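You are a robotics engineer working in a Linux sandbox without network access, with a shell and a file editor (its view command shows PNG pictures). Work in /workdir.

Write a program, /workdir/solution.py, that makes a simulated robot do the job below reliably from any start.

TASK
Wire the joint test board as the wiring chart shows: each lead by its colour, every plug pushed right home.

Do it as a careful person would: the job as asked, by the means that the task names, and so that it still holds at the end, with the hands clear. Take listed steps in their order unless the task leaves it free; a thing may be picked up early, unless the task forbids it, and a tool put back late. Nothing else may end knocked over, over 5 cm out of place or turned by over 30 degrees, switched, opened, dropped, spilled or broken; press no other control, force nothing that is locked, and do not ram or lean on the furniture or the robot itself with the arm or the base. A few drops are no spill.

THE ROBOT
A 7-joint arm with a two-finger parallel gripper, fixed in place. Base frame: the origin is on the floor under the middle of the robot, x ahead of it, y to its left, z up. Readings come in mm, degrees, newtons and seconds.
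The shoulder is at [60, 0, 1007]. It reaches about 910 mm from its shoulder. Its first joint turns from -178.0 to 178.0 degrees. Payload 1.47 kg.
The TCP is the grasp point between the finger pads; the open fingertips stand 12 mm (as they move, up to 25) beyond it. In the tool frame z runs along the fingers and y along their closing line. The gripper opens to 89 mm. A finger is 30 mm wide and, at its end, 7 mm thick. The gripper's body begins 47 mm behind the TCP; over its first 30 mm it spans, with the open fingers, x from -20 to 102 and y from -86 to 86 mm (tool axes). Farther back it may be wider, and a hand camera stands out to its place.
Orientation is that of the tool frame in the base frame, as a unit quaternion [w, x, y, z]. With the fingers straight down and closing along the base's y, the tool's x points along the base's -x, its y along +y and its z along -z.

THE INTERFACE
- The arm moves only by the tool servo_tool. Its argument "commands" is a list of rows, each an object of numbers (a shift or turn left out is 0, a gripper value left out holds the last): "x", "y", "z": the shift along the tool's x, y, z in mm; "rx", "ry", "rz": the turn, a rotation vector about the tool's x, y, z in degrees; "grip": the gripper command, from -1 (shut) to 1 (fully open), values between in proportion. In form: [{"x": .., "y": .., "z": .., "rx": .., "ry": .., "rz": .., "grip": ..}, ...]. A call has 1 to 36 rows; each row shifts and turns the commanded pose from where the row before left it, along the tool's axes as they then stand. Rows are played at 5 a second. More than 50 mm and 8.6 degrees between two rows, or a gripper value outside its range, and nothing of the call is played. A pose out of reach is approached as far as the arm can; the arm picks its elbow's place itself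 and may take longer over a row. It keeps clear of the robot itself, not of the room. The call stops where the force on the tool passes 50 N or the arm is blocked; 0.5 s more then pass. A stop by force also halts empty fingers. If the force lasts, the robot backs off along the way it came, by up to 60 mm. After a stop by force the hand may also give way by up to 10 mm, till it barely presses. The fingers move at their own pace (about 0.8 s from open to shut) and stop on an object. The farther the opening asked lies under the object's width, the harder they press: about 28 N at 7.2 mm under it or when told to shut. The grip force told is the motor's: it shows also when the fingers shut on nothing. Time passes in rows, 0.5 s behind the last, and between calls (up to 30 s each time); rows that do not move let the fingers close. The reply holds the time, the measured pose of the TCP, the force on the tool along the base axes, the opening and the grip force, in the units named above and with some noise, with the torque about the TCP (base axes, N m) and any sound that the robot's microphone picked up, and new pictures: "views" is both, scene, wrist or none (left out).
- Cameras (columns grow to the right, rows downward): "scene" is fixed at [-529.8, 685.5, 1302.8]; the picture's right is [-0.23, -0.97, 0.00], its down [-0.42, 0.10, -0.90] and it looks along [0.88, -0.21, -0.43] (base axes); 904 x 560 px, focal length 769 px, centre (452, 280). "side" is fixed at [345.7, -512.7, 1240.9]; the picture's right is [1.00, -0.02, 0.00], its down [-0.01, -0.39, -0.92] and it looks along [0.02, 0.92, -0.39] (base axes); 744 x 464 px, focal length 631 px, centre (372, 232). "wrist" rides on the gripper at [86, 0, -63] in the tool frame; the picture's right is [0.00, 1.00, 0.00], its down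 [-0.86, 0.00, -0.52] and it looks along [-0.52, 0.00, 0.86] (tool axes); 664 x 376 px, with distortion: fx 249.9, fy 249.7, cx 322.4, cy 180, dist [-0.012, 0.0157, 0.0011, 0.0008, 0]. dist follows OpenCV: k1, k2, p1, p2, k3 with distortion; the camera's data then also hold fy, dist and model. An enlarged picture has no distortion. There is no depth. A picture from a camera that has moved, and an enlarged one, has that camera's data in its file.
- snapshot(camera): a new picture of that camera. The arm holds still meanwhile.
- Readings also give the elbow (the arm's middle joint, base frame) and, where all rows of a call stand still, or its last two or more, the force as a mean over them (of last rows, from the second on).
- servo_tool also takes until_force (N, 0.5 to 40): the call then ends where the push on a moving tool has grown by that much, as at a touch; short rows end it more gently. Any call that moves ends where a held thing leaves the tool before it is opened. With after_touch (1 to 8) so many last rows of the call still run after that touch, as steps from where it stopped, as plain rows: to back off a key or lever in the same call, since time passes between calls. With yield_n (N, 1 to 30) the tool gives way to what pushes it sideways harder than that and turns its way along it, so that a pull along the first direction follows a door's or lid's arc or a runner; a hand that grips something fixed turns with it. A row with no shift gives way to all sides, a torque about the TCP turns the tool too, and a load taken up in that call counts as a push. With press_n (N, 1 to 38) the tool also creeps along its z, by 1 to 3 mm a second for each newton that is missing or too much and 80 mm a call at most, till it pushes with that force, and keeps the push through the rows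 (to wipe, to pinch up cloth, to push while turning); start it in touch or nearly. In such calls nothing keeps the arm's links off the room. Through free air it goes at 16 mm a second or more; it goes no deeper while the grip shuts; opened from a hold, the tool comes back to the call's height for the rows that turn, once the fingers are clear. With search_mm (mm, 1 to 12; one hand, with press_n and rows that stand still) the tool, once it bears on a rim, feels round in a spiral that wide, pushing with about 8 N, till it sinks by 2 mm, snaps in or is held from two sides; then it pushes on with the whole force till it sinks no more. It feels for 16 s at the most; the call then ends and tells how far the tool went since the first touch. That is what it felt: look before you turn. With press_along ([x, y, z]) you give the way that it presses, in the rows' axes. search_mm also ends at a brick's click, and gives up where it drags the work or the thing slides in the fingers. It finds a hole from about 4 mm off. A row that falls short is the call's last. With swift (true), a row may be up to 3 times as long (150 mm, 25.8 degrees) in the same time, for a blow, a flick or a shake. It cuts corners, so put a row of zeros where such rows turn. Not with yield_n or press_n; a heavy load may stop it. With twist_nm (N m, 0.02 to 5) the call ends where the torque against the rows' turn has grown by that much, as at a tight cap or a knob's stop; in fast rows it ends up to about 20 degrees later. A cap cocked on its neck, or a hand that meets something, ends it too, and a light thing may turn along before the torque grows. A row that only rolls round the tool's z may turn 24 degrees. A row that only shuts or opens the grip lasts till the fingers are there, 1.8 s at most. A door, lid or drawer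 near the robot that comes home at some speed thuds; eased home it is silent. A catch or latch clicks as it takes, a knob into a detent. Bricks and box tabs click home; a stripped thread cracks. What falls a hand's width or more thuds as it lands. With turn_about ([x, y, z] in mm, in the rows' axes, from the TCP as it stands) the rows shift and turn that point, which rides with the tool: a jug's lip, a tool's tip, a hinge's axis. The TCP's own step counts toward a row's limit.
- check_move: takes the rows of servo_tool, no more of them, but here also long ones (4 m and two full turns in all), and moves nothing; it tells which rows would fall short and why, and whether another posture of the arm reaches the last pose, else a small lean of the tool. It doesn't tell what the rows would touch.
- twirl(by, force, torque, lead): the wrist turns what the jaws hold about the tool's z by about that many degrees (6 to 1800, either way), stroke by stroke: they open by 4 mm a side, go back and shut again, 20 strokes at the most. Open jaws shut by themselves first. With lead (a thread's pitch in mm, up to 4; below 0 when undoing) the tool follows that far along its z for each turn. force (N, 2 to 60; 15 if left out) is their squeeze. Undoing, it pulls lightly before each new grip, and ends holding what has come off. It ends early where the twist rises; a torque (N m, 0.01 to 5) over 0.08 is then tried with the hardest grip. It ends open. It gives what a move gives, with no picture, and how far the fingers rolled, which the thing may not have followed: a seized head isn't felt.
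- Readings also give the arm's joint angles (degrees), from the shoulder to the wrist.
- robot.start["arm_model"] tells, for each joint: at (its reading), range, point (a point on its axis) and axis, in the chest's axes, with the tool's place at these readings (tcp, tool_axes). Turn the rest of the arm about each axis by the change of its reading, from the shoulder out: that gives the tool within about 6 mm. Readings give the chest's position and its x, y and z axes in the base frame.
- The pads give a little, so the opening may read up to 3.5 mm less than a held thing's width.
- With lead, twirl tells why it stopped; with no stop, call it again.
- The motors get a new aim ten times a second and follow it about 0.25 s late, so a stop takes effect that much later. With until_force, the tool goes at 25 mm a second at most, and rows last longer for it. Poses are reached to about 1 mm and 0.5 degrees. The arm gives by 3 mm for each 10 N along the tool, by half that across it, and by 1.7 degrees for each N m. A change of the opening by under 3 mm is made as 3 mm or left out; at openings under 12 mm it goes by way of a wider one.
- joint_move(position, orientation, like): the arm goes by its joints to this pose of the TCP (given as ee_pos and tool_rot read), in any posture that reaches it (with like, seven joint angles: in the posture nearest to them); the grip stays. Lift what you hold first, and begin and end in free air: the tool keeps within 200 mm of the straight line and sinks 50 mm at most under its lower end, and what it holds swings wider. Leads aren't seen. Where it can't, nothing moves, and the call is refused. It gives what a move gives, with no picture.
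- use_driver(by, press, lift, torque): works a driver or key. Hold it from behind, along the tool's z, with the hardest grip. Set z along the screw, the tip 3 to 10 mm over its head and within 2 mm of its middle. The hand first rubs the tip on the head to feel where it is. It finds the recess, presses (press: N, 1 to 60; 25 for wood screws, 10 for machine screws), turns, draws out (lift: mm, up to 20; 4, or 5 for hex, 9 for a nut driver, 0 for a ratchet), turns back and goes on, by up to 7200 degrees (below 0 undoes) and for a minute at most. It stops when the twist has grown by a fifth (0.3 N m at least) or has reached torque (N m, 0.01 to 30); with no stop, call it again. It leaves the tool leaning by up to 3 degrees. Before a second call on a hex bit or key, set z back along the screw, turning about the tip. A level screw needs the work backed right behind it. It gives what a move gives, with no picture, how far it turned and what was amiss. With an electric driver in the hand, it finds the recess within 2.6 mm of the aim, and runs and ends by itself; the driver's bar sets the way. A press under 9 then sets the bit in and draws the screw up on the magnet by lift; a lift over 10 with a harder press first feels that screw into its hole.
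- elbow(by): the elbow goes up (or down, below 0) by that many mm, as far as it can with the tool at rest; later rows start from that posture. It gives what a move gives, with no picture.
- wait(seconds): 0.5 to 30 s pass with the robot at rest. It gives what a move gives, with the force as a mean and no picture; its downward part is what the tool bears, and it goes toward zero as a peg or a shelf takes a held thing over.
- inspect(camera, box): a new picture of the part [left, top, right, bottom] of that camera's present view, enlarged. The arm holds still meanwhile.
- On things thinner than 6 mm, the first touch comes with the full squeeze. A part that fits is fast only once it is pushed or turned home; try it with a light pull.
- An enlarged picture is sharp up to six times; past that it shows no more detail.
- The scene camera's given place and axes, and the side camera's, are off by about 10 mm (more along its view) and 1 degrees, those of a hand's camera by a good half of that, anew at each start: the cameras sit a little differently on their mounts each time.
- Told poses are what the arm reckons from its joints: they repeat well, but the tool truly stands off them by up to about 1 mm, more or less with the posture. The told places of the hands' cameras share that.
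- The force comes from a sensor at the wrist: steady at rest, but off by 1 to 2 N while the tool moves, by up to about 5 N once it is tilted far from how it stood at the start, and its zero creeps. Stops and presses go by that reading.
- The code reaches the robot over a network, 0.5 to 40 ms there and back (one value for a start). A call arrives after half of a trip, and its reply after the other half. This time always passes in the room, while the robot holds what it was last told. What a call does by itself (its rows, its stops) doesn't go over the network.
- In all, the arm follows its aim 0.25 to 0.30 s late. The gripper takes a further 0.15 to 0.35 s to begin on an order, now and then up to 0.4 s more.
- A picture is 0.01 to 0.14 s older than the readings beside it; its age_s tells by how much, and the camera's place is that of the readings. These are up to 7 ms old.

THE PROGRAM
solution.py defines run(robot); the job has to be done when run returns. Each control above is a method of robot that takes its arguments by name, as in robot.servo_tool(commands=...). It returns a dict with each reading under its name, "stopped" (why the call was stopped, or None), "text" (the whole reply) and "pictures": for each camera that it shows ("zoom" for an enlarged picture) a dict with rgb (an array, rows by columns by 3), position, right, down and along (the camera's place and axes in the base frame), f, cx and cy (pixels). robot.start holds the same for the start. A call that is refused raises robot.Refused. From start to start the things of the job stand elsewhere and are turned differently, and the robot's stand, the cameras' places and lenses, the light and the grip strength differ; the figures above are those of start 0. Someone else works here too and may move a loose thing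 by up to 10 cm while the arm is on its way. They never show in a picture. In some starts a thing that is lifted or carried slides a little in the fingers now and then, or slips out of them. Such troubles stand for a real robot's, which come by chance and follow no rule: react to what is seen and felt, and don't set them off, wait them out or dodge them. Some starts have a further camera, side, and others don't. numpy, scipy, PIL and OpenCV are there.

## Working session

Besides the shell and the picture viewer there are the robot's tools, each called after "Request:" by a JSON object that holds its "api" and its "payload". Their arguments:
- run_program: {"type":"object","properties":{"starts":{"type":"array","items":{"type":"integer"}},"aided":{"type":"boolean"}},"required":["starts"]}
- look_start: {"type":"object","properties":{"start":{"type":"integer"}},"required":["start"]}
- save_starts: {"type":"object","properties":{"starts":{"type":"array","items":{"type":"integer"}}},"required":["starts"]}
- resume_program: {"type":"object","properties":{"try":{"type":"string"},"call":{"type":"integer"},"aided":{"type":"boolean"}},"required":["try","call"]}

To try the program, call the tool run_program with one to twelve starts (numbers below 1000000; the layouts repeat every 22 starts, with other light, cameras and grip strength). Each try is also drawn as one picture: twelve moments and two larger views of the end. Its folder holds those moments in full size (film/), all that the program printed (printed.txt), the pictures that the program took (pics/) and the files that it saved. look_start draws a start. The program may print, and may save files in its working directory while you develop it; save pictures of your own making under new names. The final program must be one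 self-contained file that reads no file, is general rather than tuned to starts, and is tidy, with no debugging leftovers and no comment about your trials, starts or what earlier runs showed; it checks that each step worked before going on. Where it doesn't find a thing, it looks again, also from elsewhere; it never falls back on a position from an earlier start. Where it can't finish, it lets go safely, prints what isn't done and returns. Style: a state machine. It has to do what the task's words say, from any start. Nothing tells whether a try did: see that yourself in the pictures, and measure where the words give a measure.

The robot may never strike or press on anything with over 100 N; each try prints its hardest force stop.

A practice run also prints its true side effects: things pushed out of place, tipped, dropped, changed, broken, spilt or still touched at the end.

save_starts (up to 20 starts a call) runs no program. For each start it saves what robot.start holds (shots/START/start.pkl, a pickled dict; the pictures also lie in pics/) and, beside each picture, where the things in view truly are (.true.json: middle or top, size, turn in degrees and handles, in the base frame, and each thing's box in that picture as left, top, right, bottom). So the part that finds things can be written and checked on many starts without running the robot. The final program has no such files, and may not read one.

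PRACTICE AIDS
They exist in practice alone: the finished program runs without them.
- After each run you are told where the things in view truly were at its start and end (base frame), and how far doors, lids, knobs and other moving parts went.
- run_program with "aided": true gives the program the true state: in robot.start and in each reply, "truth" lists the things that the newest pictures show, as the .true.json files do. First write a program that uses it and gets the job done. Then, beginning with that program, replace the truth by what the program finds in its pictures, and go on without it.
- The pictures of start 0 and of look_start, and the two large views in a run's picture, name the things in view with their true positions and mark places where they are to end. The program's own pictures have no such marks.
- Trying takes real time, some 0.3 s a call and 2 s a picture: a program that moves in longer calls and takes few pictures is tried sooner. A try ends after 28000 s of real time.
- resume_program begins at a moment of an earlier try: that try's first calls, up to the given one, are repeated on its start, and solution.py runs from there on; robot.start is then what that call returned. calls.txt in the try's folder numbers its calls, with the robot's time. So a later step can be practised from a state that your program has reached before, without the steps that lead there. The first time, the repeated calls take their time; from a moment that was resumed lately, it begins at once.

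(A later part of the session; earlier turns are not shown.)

```bash
cd /workdir && cp -r src tmp/src_034 && wc -l src/*.py && cat mk.sh && cat src/a_base.py
```

```text
  514 src/a_base.py
   72 src/b_table.py
  219 src/c_plugs.py
  539 src/d_job.py
   19 src/dev_exp.py
   91 src/dev_log.py
   18 src/dev_p.py
   33 src/dev_resume.py
   33 src/dev_truth.py
 1538 total
#!/bin/bash
# build solution.py from the sources plus optional dev hooks
cd /workdir/src; cat a_base.py b_table.py c_plugs.py d_job.py "$@" > ../solution.py
"""Wires the joint test board as its chart shows.

The board is measured with the wrist camera. Each lead is then wired plug by plug: find the
plug, pick it up, see how it sits in the fingers, press it into its socket until it snaps and
try it with a light pull.
Lengths are in mm, angles in degrees, forces in N.
"""
import itertools
import math
from collections import Counter, namedtuple

import cv2
import numpy as np
from scipy import ndimage, optimize
from scipy.spatial.transform import Rotation

# The chart: the lead that each socket takes. In this order the hand stays off the plugs that are
# in, and from its first socket each lead's other plug comes to rest clear of the board.
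WIRING = {
    "POWER": "red", "24 V OUT": "red", "JOINT ENCODER": "grey", "DRIVE ENCODER": "grey",
    "CH A": "yellow", "CURRENT": "yellow", "CH B": "blue", "FORCE": "blue",
}

# The board's frame: x to the right, y to the back, z up from the table.
SOCKETS = {
    "24 V OUT": (-93, 50, 56), "JOINT ENCODER": (0, 50, 56), "FORCE": (93, 50, 44),
    "POWER": (-106, -50, 44), "DRIVE ENCODER": (-52, -50, 44), "CURRENT": (2, -50, 44),
    "CH A": (64, -50, 44), "CH B": (110, -50, 44),
}
Block = namedtuple("Block", "x0 x1 y0 y1 top colour")
BLOCKS = (
    Block(-140, 140, -100, 100, 10, "metal"),
    Block(-133, -53, 12, 88, 56, "grey"), Block(-40, 40, 12, 88, 56, "orange"),
    Block(53, 133, 12, 88, 44, "green"), Block(-133, 29, -88, -12, 44, "blue"),
    Block(41, 133, -88, -12, 44, "grey"),
)
BARE_SPOT = (-79, -50, 44)  # a flat place on top, between two sockets
PLATE = 21.4  # side of the pale square round each socket
REAR_LINE, CHART_HEIGHT = 125, 270  # behind that line stand the chart and the instruments
MAT_HEIGHT = 8
SHOULDER_OVER_TABLE = 257  # roughly, till the board has been measured
TABLE_COLOUR = np.array([160, 155, 150])  # pictures are balanced to give the table this colour

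# A plug's frame: the origin in its front face, x toward the cable, y across its width.
# first: the end to take a lead by, left (-1) or right (1), so that its other plug curls away from the board.
# span: how far from its plugged-in twin that plug comes to rest; drift: how far round its cable pushes it.
Plug = namedtuple("Plug", "colour width height pin pin_width pin_height keyed first span drift")
PLUGS = {plug.colour: plug for plug in (
    Plug("red", 14, 14, 10, 5, 5, False, -1, 160, 0), Plug("grey", 16, 14, 14, 12, 7.6, True, 1, 220, 28),
    Plug("yellow", 14, 14, 15, 3, 3, False, -1, 160, 0), Plug("blue", 14, 14, 15, 3, 3, False, -1, 160, 0))}
BODY_LENGTH, RELIEF_END = 26, 36
MIDDLE = np.array([BODY_LENGTH / 2, 0, 0])

FINGER_TIP, FINGER_HALF_WIDTH = 25, 15
OPENING = 32  # the fingers' opening round a plug
MOST_STRAIN = 30  # postures that strain the arm more are not used
MAST = np.array([-165, 165])  # where the mast on the robot's stand is, from the shoulder

X, Y, UP = np.eye(3)


# ---------------------------------------------------------------------------------- geometry

def unit(v):
    return v / np.maximum(np.linalg.norm(v, axis=-1, keepdims=True), 1e-9)


def ramp(values, zero, one):
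    return np.clip((values - zero) / (one - zero), 0, 1)


def turn(axis, degrees):
    return Rotation.from_rotvec(np.multiply.outer(np.radians(degrees), axis)).as_matrix()


def heading(azimuth):
    return turn(UP, azimuth) @ X


def azimuth_of(v):
    return math.degrees(math.atan2(v[1], v[0]))


def wrap(degrees):
    return (degrees + 180) % 360 - 180


def attitude(azimuth, tilt):
    """Axes with z down and x toward the azimuth, then x raised by the tilt."""
    return turn(UP, azimuth) @ turn(X, 180) @ turn(Y, tilt)


class Pose:
    def __init__(self, axes, place):
        self.axes, self.place = np.asarray(axes, float), np.asarray(place, float)

    def __matmul__(self, other):
        return Pose(self.axes @ other.axes, self.outer(other.place))

    def inverse(self):
        return Pose(self.axes.T, -self.place @ self.axes)

    def outer(self, points):
        return np.asarray(points) @ self.axes.T + self.place

    def inner(self, points):
        return (np.asarray(points) - self.place) @ self.axes

    def shifted(self, shift):
        return Pose(self.axes, self.place + shift)

    def backed(self, distance):
        return self.shifted(-distance * self.axes[:, 2])

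    def turned(self, axis, degrees, pivot=np.zeros(3)):
        """Turned about one of its own axes, through a point of its own."""
        rotation = turn(axis, degrees)
        return self @ Pose(rotation, pivot - rotation @ pivot)

    def angle_to(self, other):
        return math.degrees(Rotation.from_matrix(self.axes.T @ other.axes).magnitude())

    @property
    def azimuth(self):
        return azimuth_of(self.axes[:, 1]) + 90


def small_pose(values):
    return Pose(Rotation.from_rotvec(values[3:], degrees=True).as_matrix(), values[:3])


def grid(xs, ys, zs):
    return np.stack(np.meshgrid(xs, ys, zs, indexing="ij"), -1).astype(float)


def corners(box):
    return grid(box[0:2], box[2:4], box[4:6]).reshape(-1, 3)


def filling(box, spacing):
    sides = [np.linspace(a, b, math.ceil((b - a) / spacing) + 1) for a, b in zip(box[::2], box[1::2])]
    return grid(*sides).reshape(-1, 3)


# ----------------------------------------------------------------------------------- the arm

def finger_boxes(opening):
    """The fingers and their links as boxes (x0, x1, y0, y1, z0, z1) in the tool's frame."""
    pad, half = opening / 2, FINGER_HALF_WIDTH
    right = [(-half, half, pad, pad + 7, 5, FINGER_TIP), (-half, half, pad, pad + 15, -22, 5),
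             (-half, half, pad, pad + 28, -38, -20), (-half, half, pad, pad + 42, -50, -36)]
    return right + [(x0, x1, -y1, -y0, z0, z1) for x0, x1, y0, y1, z0, z1 in right]


# The open hand as points: the fingers, then the gap between their links and, with a margin, the
# body, its box, the camera and the wrist.
HAND = np.concatenate([filling(box, 5) for box in finger_boxes(OPENING)] + [filling(box, 12) for box in (
    (-12, 12, -12, 12, -44, -20), (-23, 23, -58, 58, -65, -44), (-28, 28, -52, 52, -90, -65),
    (-35, 35, -50, 50, -120, -90), (-57, -32, -21, 21, -119, -75), (66, 94, -16, 16, -97, -57),
    (80, 106, -16, 16, -97, -72), (30, 80, -10, 10, -120, -85), (-43, 43, -45, 45, -250, -120))])


class Kinematics:
    """The arm's joints, to find postures clear of their limits, the table, the mast and a straight wrist."""

    def __init__(self, start):
        model = start["arm_model"]
        chest = Pose(np.transpose(start["chest axes"]), start["chest position"])
        self.zero = np.array(model["at"])
        self.low, self.high = np.transpose(model["range"])
        self.points = chest.outer(model["point"])
        self.axes = unit(np.array(model["axis"]) @ chest.axes.T)
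        self.tool = chest @ Pose(np.transpose(model["tool_axes"]), model["tcp"])
        self.shoulder = self.points[1]

    def bearing(self, place):
        return azimuth_of(place - self.shoulder)

    def forward(self, joints):
        """For each row of joint angles: the tool's axes and place, and each joint's point and axis."""
        vectors = (self.axes * np.radians(joints - self.zero)[..., None]).reshape(-1, 3)
        turns = Rotation.from_rotvec(vectors).as_matrix().reshape(-1, 7, 3, 3)
        link, origin, points, axes = np.eye(3)[None], np.zeros((len(joints), 3)), [], []
        for point, axis, rotation in zip(self.points, self.axes, turns.swapaxes(0, 1)):
            points.append(origin + link @ point)
            link = link @ rotation
            axes.append(link @ axis)
            origin = points[-1] - link @ point
        return link @ self.tool.axes, origin + link @ self.tool.place, np.stack(points, 1), np.stack(axes, 1)

    def pose(self, joints):
        axes, place = self.forward(joints[None])[:2]
        return Pose(axes[0], place[0])

    def solve(self, pose, joints, stiffness=1):
        """Leads rows of joint angles to the pose, the third joint staying. Gives them and their strain.

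        With little stiffness only the tool's place is met, and its axes go as they may.
        """
        for _ in range(24):
            tool_axes, place, points, axes = self.forward(joints)
            miss = np.c_[(pose.place - place) / 300,
                         stiffness * Rotation.from_matrix(pose.axes @ tool_axes.swapaxes(1, 2)).as_rotvec()]
            columns = np.concatenate([np.cross(axes, place[:, None] - points) / 300, stiffness * axes], 2)
            columns[:, 2] = 0
            step = np.degrees(columns @ np.linalg.solve(
                columns.swapaxes(1, 2) @ columns + 1e-3 * np.eye(6), miss[..., None]))[..., 0]
            joints = joints + step / np.maximum(np.abs(step).max(1, keepdims=True) / 25, 1)
            joints = np.clip(joints, self.low + 2, self.high - 2)
        elbow, wrist = points[:, 3] - self.shoulder, points[:, 5] - self.shoulder
        stretch = np.linalg.norm(wrist, axis=1)
        gap = np.linalg.norm(np.linspace(elbow, wrist, 7)[..., :2] - MAST, axis=-1).min(0)
        margin = np.minimum(joints - self.low, self.high - joints)
        strain = ((np.maximum(22 - margin, 0) ** 2).sum(1) / 12 + 0.4 * np.maximum(30 - np.abs(joints[:, 5]), 0)
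                  + 8 * (joints[:, 5] < 0) + np.abs(joints[:, 2]) / 12 + np.maximum(-140 - wrist[:, 2], 0) / 3
                  + np.maximum(np.abs(stretch - 433) - 175, 0) / 3 + np.maximum(140 - gap, 0) ** 2 / 70)
        possible = ((np.abs(miss).max(1) < 4e-3) & (stretch > 228) & (stretch < 638) & (wrist[:, 2] > -185)
                    & (gap > 95))
        return joints, np.where(possible, strain, np.inf)

    def posture(self, pose, near=None):
        """The joint angles that hold the pose most easily, and their strain: infinite if none do."""
        bearing = self.bearing(pose.backed(240).place)
        spin = -wrap(pose.azimuth - bearing)
        seeds = [[bearing - 0.8 * swivel, 10, swivel, 120, roll, 60, np.clip(spin - roll, -170, 170)]
                 for swivel in range(-75, 76, 25) for roll in (0, -110, 110)]
        joints, strain = self.solve(pose, np.array(seeds))
        best = np.argmin(strain if near is None else strain + np.abs(joints - near).max(1) / 25)
        return joints[best], strain[best]


class Arm:
    def __init__(self, robot):
        self.robot = robot
        self.reading = robot.start
        self.kinematics = Kinematics(robot.start)
        self.wide = View(robot.start["pictures"]["wrist"])
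        self.mount = self.pose.inverse() @ self.wide.pose
        self.mount_error = small_pose(np.zeros(6))
        self.gain = None

    @property
    def pose(self):
        w, x, y, z = self.reading["tool_rot"]
        return Pose(Rotation.from_quat([x, y, z, w]).as_matrix(), self.reading["ee_pos"])

    @property
    def width(self):
        return self.reading["width"]

    @property
    def joints(self):
        return np.array(self.reading["joint angles"])

    def heard(self, sound):
        return any(line.startswith("heard") and sound in line for line in self.reading["text"].splitlines())

    def strain(self, *poses):
        return max(self.kinematics.posture(pose)[1] for pose in poses)

    def suits(self, pose):
        """Whether the arm holds that pose easily in the posture that it has now."""
        return self.kinematics.solve(pose, self.joints[None])[1][0] < MOST_STRAIN + 10

    def eased(self, pose):
        """That pose, with the fingers leant outward or inward, and shifted so, as far as the arm needs it."""
        bearing, leans = self.kinematics.bearing(pose.place), range(-24, 49, 12)
        for shift in (0, -40, 40, -80, -120, -160):
            options = [Pose(turn(heading(bearing - 90), lean) @ pose.axes, pose.place + shift * heading(bearing))
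                       for lean in leans]
            costs = [self.strain(option) + abs(lean) / 3 for option, lean in zip(options, leans)]
            if min(costs) < MOST_STRAIN:
                return options[np.argmin(costs)]
        return pose

    def is_at(self, pose):
        return np.linalg.norm(pose.place - self.pose.place) < 4 and pose.angle_to(self.pose) < 3

    def rows(self, start, end, step, ease):
        """Rows along a straight line that never turn the wrist through its limit."""
        bearing = self.kinematics.bearing(start.place)
        sweep = wrap(self.kinematics.bearing(end.place) - bearing)
        spin = wrap(end.azimuth - start.azimuth)
        if abs(spin) > 40:
            spin = sweep + wrap(end.azimuth - bearing - sweep) - wrap(start.azimuth - bearing)
        rest = Rotation.from_matrix(start.axes.T @ turn(UP, -spin) @ end.axes).as_rotvec()
        count = math.ceil(max(np.linalg.norm(end.place - start.place) / step,
                              (abs(spin) + math.degrees(np.linalg.norm(rest))) / 8.4, 1))
        rows, last = [], start
        speeds = np.convolve(np.ones(count), np.hanning(ease + 2)[1:-1])
        for share in speeds.cumsum() / speeds.sum():
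            axes = turn(UP, share * spin) @ start.axes @ Rotation.from_rotvec(share * rest).as_matrix()
            pose = Pose(axes, start.place + share * (end.place - start.place))
            change = last.inverse() @ pose
            values = np.r_[change.place, Rotation.from_matrix(change.axes).as_rotvec(degrees=True)]
            rows.append(dict(zip(("x", "y", "z", "rx", "ry", "rz"), values.tolist())))
            last = pose
        return rows

    def move(self, *poses, step=30, ease=1, opening=None, **options):
        """Goes straight through the poses, gathering speed over ease rows. Tells whether it came to the last."""
        path = (self.pose,) + poses
        rows = [row for start, end in zip(path, poses) for row in self.rows(start, end, step, ease)]
        if opening is not None:
            rows[0]["grip"] = opening / 44.5 - 1
        for first in range(0, len(rows), 36):
            self.reading = self.robot.servo_tool(commands=rows[first:first + 36], **options)
            if self.reading["stopped"]:
                break
        return self.is_at(poses[-1])

    def legs(self, goal, floor, then):
        """Stations (pose, joints) of a way to the goal that keeps the hand above the floor."""
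        kinematics, first = self.kinematics, self.joints
        last = kinematics.posture(then or goal, first)[0]
        last, strain = kinematics.solve(goal, last[None])
        last, strain = (last[0], strain[0]) if strain[0] < np.inf else kinematics.posture(goal, first)
        if strain == np.inf:
            return []
        stations = []
        for share in np.linspace(0, 1, math.ceil(np.abs(last - first).max() / 55) + 1):
            joints = first + share * (last - first)
            axes = kinematics.pose(joints).axes
            place = self.pose.place + share * (goal.place - self.pose.place)
            lift = max(floor - place[2] - (HAND @ axes[2]).min(), 0)
            if share == 1 and lift < 20:
                stations.append((goal, last))
            elif share > 0 or lift > 20:
                station = Pose(axes, place + lift * UP)
                if kinematics.solve(station, joints[None], 0.03)[1][0] == np.inf:
                    station = self.eased(station)
                joints = kinematics.solve(station, joints[None], 0.03)[0][0]
                stations.append((kinematics.pose(joints), joints))
        return stations

    def travel(self, goal, floor, then=None):
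        """Goes by the joints, into a posture that also suits the pose after the goal. Tells whether it came there."""
        for pose, joints in self.legs(goal, floor, then):
            x, y, z, w = Rotation.from_matrix(pose.axes).as_quat().tolist()
            try:
                self.reading = self.robot.joint_move(
                    position=pose.place.tolist(), orientation=[w, x, y, z], like=joints.tolist())
            except self.robot.Refused:  # the next leg must at least begin as high
                self.move(self.pose.shifted(max(pose.place[2] - self.pose.place[2], 0) * UP))
            if self.reading["stopped"]:
                return False
        self.wait(0.5)
        near = goal.angle_to(self.pose) < 52 and np.linalg.norm((goal.place - self.pose.place)[:2]) < 90
        return self.is_at(goal) or near and self.move(goal, step=25, until_force=12)

    def grip(self, opening):
        for _ in range(3):  # a stop by force halts the fingers
            self.reading = self.robot.servo_tool(commands=[{"grip": opening / 44.5 - 1}])
            if not self.reading["stopped"]:
                break

    def wait(self, seconds):
        self.reading = self.robot.wait(seconds=seconds)

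    def press_down(self, force, tilt=0, **options):
        """Presses straight down, tilting the hand meanwhile. Tells whether something was heard to snap."""
        rows = [{}] * 2 + [{"ry": tilt / 8}] * (8 if tilt else 0) + [{}] * 2
        self.reading = self.robot.servo_tool(
            commands=rows, press_n=force, press_along=(-UP @ self.pose.axes).tolist(), **options)
        return self.heard("snap")

    def pull_up(self, force):
        """Rises by a few mm at most, till that force is felt. Such a stop leaves the hand unloaded."""
        self.move(self.pose.shifted(6 * UP), step=0.4, until_force=force)

    def look(self, target, span=None):
        """A wrist picture, span mm wide round the target, or else the whole view."""
        height, width = self.wide.rgb.shape[:2]
        box = [0, 0, width, height]
        if span:
            local = (self.pose @ self.mount).inner(target)
            half = min(self.wide.focal * span / 2 / local[2] / width, 0.5) * np.array([width, height])
            middle = self.wide.centre + self.wide.focal * local[:2] / local[2]
            middle = np.clip(middle, half, [width, height] - half)
            box = [int(v) for v in np.r_[middle - half, middle + half]]
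        picture = self.robot.inspect(camera="wrist", box=box)["pictures"]["zoom"]
        view = View(picture, self.mount_error, self.gain)
        view.clear[view.cover([self.pose.outer(corners(box)) for box in finger_boxes(self.width)])] = 0
        return view


# ---------------------------------------------------------------------------------- pictures

class View:
    """A picture and the pinhole camera that took it."""

    def __init__(self, picture, mount_error=None, gain=None):
        self.rgb = picture["rgb"].astype(np.float32)
        if gain is None:
            paleness = self.rgb.min(2)
            low, high = np.percentile(paleness, [80, 97])
            gain = TABLE_COLOUR / np.median(self.rgb[(paleness >= low) & (paleness <= high)], 0)
        self.gain = gain
        self.rgb *= gain
        self.told = Pose(np.transpose([picture[k] for k in ("right", "down", "along")]), picture["position"])
        self.pose = self.told if mount_error is None else self.told @ mount_error
        self.focal = picture["f"]
        self.centre = np.array([picture["cx"], picture["cy"]])
        self.clear = np.ones(self.rgb.shape[:2], np.float32)

    def project(self, points):
        local = self.pose.inner(points)
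        return self.centre - 0.5 + self.focal * local[..., :2] / np.maximum(local[..., 2:], 1)

    def on_level(self, pixel, height):
        """The point at that height that shows at the pixel."""
        ray = self.pose.axes @ np.r_[pixel + 0.5 - self.centre, self.focal]
        return self.pose.place + ray * (height - self.pose.place[2]) / ray[2]

    def scale(self, point):
        """Pixels for each mm at that point."""
        return self.focal / max(self.pose.inner(point)[2], 50)

    def sample(self, image, points, border=cv2.BORDER_CONSTANT):
        """The image's values where the points show; outside it 0, or as the border says."""
        pixels = np.clip(self.project(points), -9, 9999).astype(np.float32)
        values = cv2.remap(image, pixels.reshape(len(pixels), -1, 2), None, cv2.INTER_LINEAR, borderMode=border)
        return values.reshape(pixels.shape[:-1] + image.shape[2:])

    def cover(self, solids):
        """The pixels that these convex solids cover."""
        mask = np.zeros(self.clear.shape, np.uint8)
        for points in solids:
            if self.pose.inner(points)[:, 2].min() > 5:
                cv2.fillConvexPoly(mask, cv2.convexHull(self.project(points).astype(np.int32)), 1)
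        return mask > 0


# --------------------------------------------------------------------------------- the board

# The range of each module's hue, and its least saturation.
MODULE_COLOURS = {"orange": (10, 34, 0.48), "green": (100, 170, 0.16), "blue": (208, 240, 0.31)}


def block_corners(board, block, bottom=None):
    """The corners of a block's top, or of all of it down to that height."""
    return board.outer(corners(block[:4] + (block.top if bottom is None else bottom, block.top)))


def spot_board(view, shoulder):
    """The board's rough pose from its three coloured modules, or None."""
    hsv = cv2.cvtColor(cv2.GaussianBlur(view.rgb, (0, 0), 1) / 255, cv2.COLOR_RGB2HSV)
    cell, top = 4, shoulder[2] - SHOULDER_OVER_TABLE + 49
    steps = np.arange(-1000, 1000, cell)
    plane = grid(steps, steps, [top])[:, :, 0]
    blobs, model = [], []
    for block in BLOCKS:
        if block.colour not in MODULE_COLOURS:
            continue
        low, high, vivid = MODULE_COLOURS[block.colour]
        mask = (hsv[..., 0] > low) & (hsv[..., 0] < high) & (hsv[..., 1] > vivid) & (hsv[..., 2] > 0.13)
        mask = (view.sample(mask.astype(np.float32), plane) > 0.5).astype(np.uint8)
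        mask = cv2.morphologyEx(mask, cv2.MORPH_CLOSE, np.ones((5, 5)))
        mask = cv2.morphologyEx(mask, cv2.MORPH_OPEN, np.ones((5, 5)))
        _, _, stats, middles = cv2.connectedComponentsWithStats(mask)
        share = stats[1:, 4] * cell ** 2 / ((block.x1 - block.x0) * (block.y1 - block.y0))
        blobs.append([complex(*(steps[0] + cell * m[::-1])) for m in middles[1:][(share > 0.12) & (share < 3)]])
        model.append(complex(block.x0 + block.x1, block.y0 + block.y1) / 2)
    model, best, pose = np.array(model), 45, None
    for seen in map(np.array, itertools.product(*blobs)):
        spin = np.vdot(model - model.mean(), seen - seen.mean())
        spin /= abs(spin)
        origin = seen.mean() - spin * model.mean()
        misfit = np.abs(origin + spin * model - seen).max()
        if misfit < best:
            best, pose = misfit, Pose(turn(UP, np.angle(spin, deg=True)), [origin.real, origin.imag, top - 49])
    return pose


def find_plates(view, board, names, reach):
    """Where the socket plates show, within reach mm of where they should: {name: pixel}."""
    cell, rim = 0.25, 14
    steps = np.arange(-rim - reach, rim + reach + cell / 2, cell)
    patch = grid(steps, steps, [0])[:, :, 0]
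    half, gap, inner = round(PLATE / 2 / cell), round(1.3 / cell), slice(round(rim / cell), -round(rim / cell))
    paleness = np.log(view.rgb.min(2) + 5)
    found = {}
    for name in names:
        points = board.outer(patch + SOCKETS[name])
        image, clear = view.sample(paleness, points), view.sample(view.clear, points)
        sides = []
        for axis, sign in itertools.product((0, 1), (-1, 1)):
            contrast = np.roll(image, sign * gap, axis) - np.roll(image, -sign * gap, axis)
            edge = ndimage.uniform_filter1d(clear * np.tanh(contrast / 0.4), 2 * (half - gap) + 1, 1 - axis)
            sides.append(np.roll(edge, -sign * half, axis)[inner, inner])
        score = np.min(sides, 0)
        if score.max() > 0.4:
            shift = cell * np.array(ndimage.center_of_mass(np.maximum(score - 0.7 * score.max(), 0))) - reach
            found[name] = view.project(board.outer(np.r_[shift, 0] + SOCKETS[name]))
    return found


def fit_board(board, sightings, mount_error=None, height_slack=30):
    """The board's pose, the camera's mounting error (unless known) and the misfit in mm, from (view, plates) pairs."""
    def unpack(values):
        return board @ Pose(turn(UP, values[3]), values[:3]), mount_error or small_pose(values[4:])

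    def misses(values):
        pose, error = unpack(values)
        result = []
        for view, plates in sightings:
            view.pose = view.told @ error
            for name, pixel in plates.items():
                socket = pose.outer(SOCKETS[name])
                result.extend((view.project(socket) - pixel) / view.scale(socket))
        return np.r_[result, values[2] / height_slack, values[4:7] / 15, values[7:] / 2]

    fit = optimize.least_squares(misses, np.zeros(10), loss="soft_l1", f_scale=0.5)
    return unpack(fit.x) + (np.median(np.abs(misses(fit.x)[:-7])),)
```

```bash
cd /workdir && cat src/b_table.py
```

```text
# --------------------------------------------------------------------------------- the table

class Table:
    """A map round the board: how high things stand, where the mat lies and where the top is bare."""

    CELL = 2
    XS, YS = np.arange(-500, 800, CELL), np.arange(-550, 450, CELL)

    def __init__(self, board):
        self.board = board
        self.top, self.yaw = board.place[2], azimuth_of(board.axes[:, 0])
        self.cells = grid(self.XS, self.YS, [0])[:, :, 0]
        self.mat, self.bare = np.zeros((2,) + self.cells.shape[:2], bool)
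        self.blocks = np.zeros(self.mat.shape)
        for block in BLOCKS:
            xs, ys = self.index([[block.x0 - 2, block.y0 - 2], [block.x1 + 4, block.y1 + 4]])
            self.blocks[slice(*xs), slice(*ys)] = block.top
        self.ground = self.heights = self.blocks
        self.front = self.cells[..., 1] < REAR_LINE + 0.45 * np.maximum(self.cells[..., 0] - BLOCKS[0].x1, 0)

    def index(self, local):
        cells = np.rint((np.asarray(local)[..., :2] - [self.XS[0], self.YS[0]]) / self.CELL).astype(int)
        return np.clip(cells[..., 0], 0, len(self.XS) - 1), np.clip(cells[..., 1], 0, len(self.YS) - 1)

    def at(self, layer, points):
        return layer[self.index(self.board.inner(points))]

    def update(self, view):
        """Enters what the view shows of the bare top and of the blue-grey mat."""
        points = self.board.outer(self.cells + MAT_HEIGHT / 2 * UP)
        seen = view.sample(cv2.erode(view.clear, np.ones((9, 9))), points) > 0.99
        colour = view.sample(cv2.GaussianBlur(view.rgb, (0, 0), 1.5), points) + 1
        light = colour.sum(2) / TABLE_COLOUR.sum()
        cool = (colour[..., 2] - colour[..., 0]) / (colour[..., 2] + colour[..., 0])
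        green = colour[..., 1] / (colour[..., 2] + colour[..., 0])
        mat = (light > 0.36) & (light < 0.75) & (cool > 0.06) & (cool < 0.22) & (green > 0.5)
        bare = (light > 0.8) & (np.abs(cool + 0.03) < 0.04)
        self.bare |= seen & (mat | bare)
        mat = cv2.morphologyEx(np.where(seen, mat, self.mat).astype(np.uint8), cv2.MORPH_CLOSE, np.ones((19, 19)))
        core = cv2.morphologyEx(mat, cv2.MORPH_OPEN, np.ones((25, 25)))
        self.mat = (mat & cv2.dilate(core, np.ones((17, 17)))) > 0
        self.ground = np.maximum(self.blocks, self.mat * MAT_HEIGHT)

    def mat_middle(self):
        labels, count = ndimage.label(self.mat)
        if count:
            return self.board.outer(self.cells[labels == np.bincount(labels[self.mat]).argmax()].mean(0))
        return None

    def set_plugs(self, plugs):
        """Renews the heights, with these plugs as obstacles, and a steep slope for what stands at the rear."""
        rear = 2 * self.CELL * ndimage.distance_transform_edt(~(self.front | self.mat))
        self.heights = np.maximum(self.ground, np.minimum(rear, CHART_HEIGHT))
        shape = np.r_[filling((0, BODY_LENGTH, -9, 9, -8, 8), 1.3), filling((0, RELIEF_END + 3, -6, 6, -6, 6), 1.3)]
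        for plug in plugs:
            points = plug.outer(shape)
            np.maximum.at(self.heights, self.index(self.board.inner(points)), points[:, 2] - self.top)

    def height_over(self, points):
        return points[..., 2] - self.top - self.at(self.heights, points)

    def clearance(self, tool):
        return self.height_over(tool.outer(HAND)).min()

    def cramp(self):
        """A layer that tells how badly a plug would lie at each place: near the board, an edge or other things."""
        from_board = ndimage.distance_transform_edt(self.blocks == 0) * self.CELL
        free = cv2.morphologyEx((self.bare | (from_board < 25)).astype(np.uint8), cv2.MORPH_CLOSE, np.ones((15, 15)))
        room = ndimage.distance_transform_edt(free & (self.front | self.mat)) * self.CELL
        return (np.maximum(45 - room, 0) ** 2 + np.maximum(55 - from_board, 0) ** 2) / 20 + 500 * (room == 0)
```

```bash
cd /workdir && cat src/c_plugs.py
```

```text
# --------------------------------------------------------------------------------- the plugs

PLUG_HUES = {"red": (-25, 13), "yellow": (36, 64), "blue": (205, 245)}
Fit = namedtuple("Fit", "score pose scores")  # scores: for each view, the share of the outline that meets an edge


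def sideways(plug):
    """The same plug, with its frame rolled by a quarter turn."""
    return plug._replace(width=plug.height, height=plug.width, pin_width=plug.pin_height, pin_height=plug.pin_width)


class PlugView:
    """A view, with a measure for each pixel of how much it looks like one kind of plug."""

    def __init__(self, view, plug, board, held=False):
        self.view, self.plug, self.held = view, plug, held
        rgb = cv2.GaussianBlur(view.rgb, (0, 0), 0.8) + 1
        hue, saturation, value = cv2.split(cv2.cvtColor(rgb, cv2.COLOR_RGB2HSV))
        if plug.colour in PLUG_HUES:
            low, high = PLUG_HUES[plug.colour]
            like = ramp(np.abs(wrap(hue - (low + high) / 2)) - (high - low) / 2, 3, -3) * ramp(saturation, 0.36, 0.52)
            layers = np.sqrt(rgb)
        else:  # grey is bluer than the table, shadows included, and less blue than the mat
            tint = cv2.GaussianBlur(np.log(rgb[..., 2] / rgb[..., 0]), (0, 0), 0.8).clip(-0.1, 0.25)
            like = ramp(value, 145, 125) * ramp(value, 20, 35) * ramp(saturation, 0.4, 0.3)
            if not held:
                cool = ramp(tint, -0.025, 0.02) * ramp(tint, 0.16, 0.12)
                cool[view.cover([block_corners(board, BLOCKS[0], 0)])] *= 0.6
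                modules = [block_corners(board, block) for block in BLOCKS if block.colour in MODULE_COLOURS]
                cool[view.cover(modules)] = 1
                like *= cool
            layers = np.dstack([np.sqrt(rgb.sum(2)), (4 if held else 12) * tint])
        for block in BLOCKS:
            if block.colour == plug.colour and not held:  # before a module of its colour, a plug is the brighter
                top, whole = (view.cover([block_corners(board, block, bottom)]) for bottom in (None, BLOCKS[0].top))
                if top.any():
                    like[whole] *= ramp(value[whole] / np.median(value[top]), 1.0, 1.15)
        self.like = like
        self.layers = np.dstack([like, layers])

        radius, circle = 2.6, turn(X, np.arange(0, 360, 30)) @ Y
        half = np.array([BODY_LENGTH, plug.width, plug.height]) / 2 - radius
        body = MIDDLE + corners((-1, 1) * 3)[:, None] * half + radius * unit(filling((-1, 1) * 3, 1))
        rim = RELIEF_END * X + 2.8 * circle
        self.solids = (body.reshape(-1, 3), np.r_[BODY_LENGTH * X + 4.4 * circle, rim], rim,
                       np.r_[RELIEF_END * X + 2.4 * circle, (RELIEF_END + 15) * X + 4 * circle],
                       corners((-1, 0, -0.5, 0.5, -0.5, 0.5)) * (plug.pin - 1.7, plug.pin_width, plug.pin_height))

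    def thickness(self, place):
        """High where the likeness forms a blob of a plug's size."""
        like, scale = self.like * self.view.clear, self.view.scale(place)
        return cv2.GaussianBlur(like, (0, 0), 4 * scale) - cv2.GaussianBlur(like, (0, 0), 12 * scale)

    def rough_match(self, middles, axes):
        """For each middle and each axis, how well a plug there fills the likeness."""
        inside = [(along, side, 0) for along in range(-10, 11, 5) for side in (-4.5, 0, 4.5)]
        inside += [(along, 0, 0) for along in range(16, 32, 3)]
        outside = [(along, side, 0) for along in (-10, 0, 10) for side in (-12.5, 12.5)]
        outside += [(along, side, 4) for along in (22, 30) for side in (-7, 7)] + [(-13, -4, -10), (-13, 4, -10)]
        ray = unit(middles[0] - self.view.pose.place)
        across = unit(np.cross(axes, ray))
        frames = np.stack([axes, across, np.cross(ray, across)], 1)
        within, without = (self.view.sample(self.like, middles[:, None, None] + np.array(pattern) @ frames).mean(-1)
                           for pattern in (inside, outside))
        return within - without

    def roughness(self, pose):
        """How much the light changes from mm to mm along the body: little on a plug, much on lettering."""
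        across = unit(np.cross(X, pose.inner(self.view.pose.place)))
        lines = np.outer(np.arange(4, BODY_LENGTH - 3), X) + np.multiply.outer([[-3], [0], [3]], across)
        return np.median(np.abs(np.diff(np.log(self.view.sample(self.view.rgb, pose.outer(lines)).sum(-1) + 10))))

    def overlap(self, one, other):
        apart = np.subtract(*self.view.project([one.outer(MIDDLE), other.outer(MIDDLE)]))
        return np.linalg.norm(apart) < 13 * self.view.scale(one.place)

    def outline(self, pose):
        """Points of the plug's outline and their outward normals, in the plug's frame."""
        camera = pose.inner(self.view.pose.place)
        hulls = []
        for solid in self.solids:
            pixels = self.view.project(pose.outer(solid)).astype(np.float32)
            ring = solid[cv2.convexHull(pixels, returnPoints=False)[:, 0]]
            ring = np.r_[ring, ring[:1]]
            hulls.append((ring, unit(np.cross(ring[1:] - camera, ring[:-1] - camera))))
        body, relief, rim, cable, pin = hulls
        shown = [(body, [relief, cable] + [pin] * (self.plug.keyed and self.held)),
                 (relief, [cable] if camera[0] > 50 else [cable, body])]
        shown += [(pin, [body])] * self.plug.keyed + [(rim, [cable])] * self.held
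        parts = []
        for (ring, normals), covers in shown:
            run = np.r_[0, np.linalg.norm(np.diff(ring, axis=0), axis=1).cumsum()]
            stations = np.arange(0.4, run[-1], 0.8)
            points = np.transpose([np.interp(stations, run, values) for values in ring.T])
            free = np.all([((points - camera) @ cover.T).max(1) > 0 for _, cover in covers], 0)
            if self.held:  # the pads mirror the plug's flanks
                free &= (np.abs(points[:, 1]) < self.plug.width / 2 - 0.6) | (points[:, 0] > BODY_LENGTH - 4)
            parts.append(np.c_[points, normals[np.searchsorted(run, stations) - 1]][free])
        return np.hsplit(np.concatenate(parts), 2)

    def edges(self, pose, points, normals, reach):
        """For each outline point: how far off its edge is, how clear that edge is, and whether it is in sight."""
        steps = np.linspace(-reach, reach, 21)
        gap = max(1.2 / self.view.scale(pose.place), reach / 8)
        offsets = np.add.outer([-gap, gap, -gap - 0.7, gap + 0.7], steps)
        near, far, inner, outer = self.view.sample(
            self.layers, pose.outer(points[:, None] + offsets[:, None, :, None] * normals[:, None]),
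            cv2.BORDER_REPLICATE)
        change = np.linalg.norm((far - near)[..., 1:], axis=-1)
        fitting = (0.15 + 0.85 * inner[..., 0]) * (1 - 0.55 * outer[..., 0])
        if self.held:
            fitting = np.where(points[:, :1] > BODY_LENGTH - 0.1, 1, 1 - 0.7 * outer[..., 0] * (points[:, :1] < 4))
        strength = change / (change + 1.2) * np.where(points[:, :1] < -0.5, 0.8, fitting)
        weights = strength ** 4 * np.exp(-2 * (steps / reach) ** 2)
        total = weights.sum(1) + 1e-12
        in_sight = self.view.sample(self.view.clear, pose.outer(points)[None])[0] + self.held > 0.9
        return weights @ steps / total, (weights * strength).sum(1) / total, in_sight


def fit_plug(views, guess, slack=(5, 5, 5, 30, 20, 20), reach=4):
    """Draws the plug's outline onto its edges in the views.

    slack tells how far the guess may be off, along and about the plug's axes.
    """
    pose, centred = guess, Pose(np.eye(3), MIDDLE)
    shifts = np.zeros((len(views), 3))  # each view may be off by a little of its own
    prior = 1 / np.r_[slack, [0.6] * shifts.size] ** 2
    for reach in np.geomspace(reach, 0.9, 14):
        rows, misses, weights, scores = [], [], [], []
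        for view, shift, slot in zip(views, shifts, np.eye(len(views)) * (len(views) > 1)):
            shown = pose.shifted(pose.axes @ shift)
            points, normals = view.outline(shown)
            miss, strength, in_sight = view.edges(shown, points, normals, reach)
            rows.append(np.c_[normals, np.radians(np.cross(points - MIDDLE, normals)), np.kron(slot, normals)])
            misses.append(miss)
            weights.append(in_sight * ramp(strength, 0.05, 0.5) / (4 * miss ** 2 + 0.44 * reach ** 2))
            met = ramp(strength, 0.05, 0.45) * ramp(np.abs(miss), 0.7, 0.2)
            scores.append(met @ in_sight / max(in_sight.sum(), 0.7 * len(met)))
        rows, misses, weights = map(np.concatenate, (rows, misses, weights))
        moved = (guess @ centred).inverse() @ pose @ centred
        so_far = np.r_[moved.place, Rotation.from_matrix(moved.axes).as_rotvec(degrees=True), shifts.ravel()]
        step = np.linalg.solve(rows.T * weights @ rows + np.diag(prior), rows.T * weights @ misses - prior * so_far)
        pose = pose @ centred @ small_pose(step[:6]) @ centred.inverse()
        shifts += step[6:].reshape(-1, 3)
    return Fit(np.mean(scores), pose, scores)


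def best_fit(fits):
    return max(fits, key=lambda fit: fit.score)


def fit_any_roll(views, guess):
    return best_fit(fit_plug(views, guess.turned(X, roll)) for roll in range(0, 180 if views[0].plug.keyed else 90, 30))


def fit_nearby(view, guess):
    """Fits a plug that may have been nudged since the guess was made."""
    shifts = [np.zeros(3)] + [distance * heading(azimuth) for distance in (5, 11) for azimuth in range(0, 360, 60)]
    return best_fit(fit_plug([view], guess.shifted(shift), (3, 3, 3, 15, 10, 15)) for shift in shifts)


def looks_home(views, seat, board):
    """Whether the views show a plug right down in its socket."""
    views, home = [PlugView(view, seat.plug._replace(keyed=False), board) for view in views], board @ seat.pose
    if not views:
        return False
    fit = best_fit(fit_plug(views, home.shifted(rise * UP), (3, 1.5, 1.5, 10, 3, 3), 3) for rise in (0, 5))
    return fit.score > 0.45 and fit.pose.place[2] < home.place[2] + 2.5


def fit_held(view, guess):
    """Fits a plug between the fingers, where it may have slid and turned about their closing line."""
    side, middle = guess.axes[:, 1], guess.outer(MIDDLE)
    across = unit(np.cross(side, middle - view.view.pose.place))
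    seeds = [guess.turned(Y, angle, MIDDLE).shifted(shift * across + offset * side)
             for angle in range(-21, 15, 7) for shift in np.linspace(-7.5, 7.5, 7) for offset in (-1.2, 1.2)]
    fits = [fit_plug([view], seed, (1.5, 2, 1.5, 1, 8, 1), 2.5) for seed in seeds]
    return max(fits, key=lambda fit: fit.score - fit.pose.angle_to(guess) / 180
               - np.linalg.norm(fit.pose.outer(MIDDLE) - middle) / 100)


def find_plugs(views, table, place, span):
    """Fits of the plugs that the views show within span mm round the place, the clearest first."""
    plug = views[0].plug

    def afloat(middles, axes):
        """How unlikely it is that a plug lies there, by its height over what would bear it."""
        along = np.array([-plug.pin, 2, BODY_LENGTH - 2]) - MIDDLE[0]
        points = middles[..., None, :] + along[:, None] * axes[..., None, :]
        depths = np.hypot(axes[..., :1], axes[..., 1:2]) * [plug.pin_height, plug.height, plug.height] / 2
        lowest = (points[..., 2] - depths - table.top - table.at(table.ground, points)).min(-1)
        return 0.3 * ramp(lowest, -3, -12) + 0.15 * ramp(lowest, 3, 25)

    steps = np.arange(-span / 2, span / 2, 3)
    space = grid(place[0] + steps, place[1] + steps, table.top + np.arange(5, 100, 3))
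    blobs = np.min([view.view.sample(view.thickness(place), space) for view in views], 0)
    blobs *= space[..., 2] > table.top + table.at(table.ground, space[:, :, :1]) + 2
    peaks = (blobs == ndimage.maximum_filter(blobs, 5)) & (blobs > 0.22)
    frames = np.array([attitude(azimuth, lean) for lean in range(-15, 90, 15)
                       for azimuth in np.arange(0, 360, 12 / math.cos(math.radians(lean)))])
    axes = frames[:, :, 0]
    guesses = []
    for peak in space[peaks][np.argsort(-blobs[peaks])[:14]]:
        middles = peak + filling((-4, 4) * 3, 4)
        match = np.mean([view.rough_match(middles, axes) for view in views], 0) - afloat(middles[:, None], axes)
        for _ in range(3):
            middle, frame = np.unravel_index(match.argmax(), match.shape)
            guesses.append((match.max(), Pose(frames[frame], middles[middle] - frames[frame] @ MIDDLE)))
            match[:, axes @ axes[frame] > 0.85] = 0
    guesses.sort(key=lambda guess: -guess[0])
    fits = [fit_plug(views, guess, reach=5) for match, guess in guesses[:14] if match > 0.4]
    fits = [fit._replace(score=fit.score - afloat(fit.pose.outer(MIDDLE), fit.pose.axes[:, 0])) for fit in fits]
    found = []
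    for fit in sorted(fits, key=lambda fit: -fit.score):
        if fit.score > 0.45 and not any(view.overlap(fit.pose, other.pose) for view in views for other in found):
            found.append(fit_any_roll(views, fit.pose))
    return [fit for fit in found if fit.score > 0.56 and np.mean([view.roughness(fit.pose) for view in views]) < 0.033]
```

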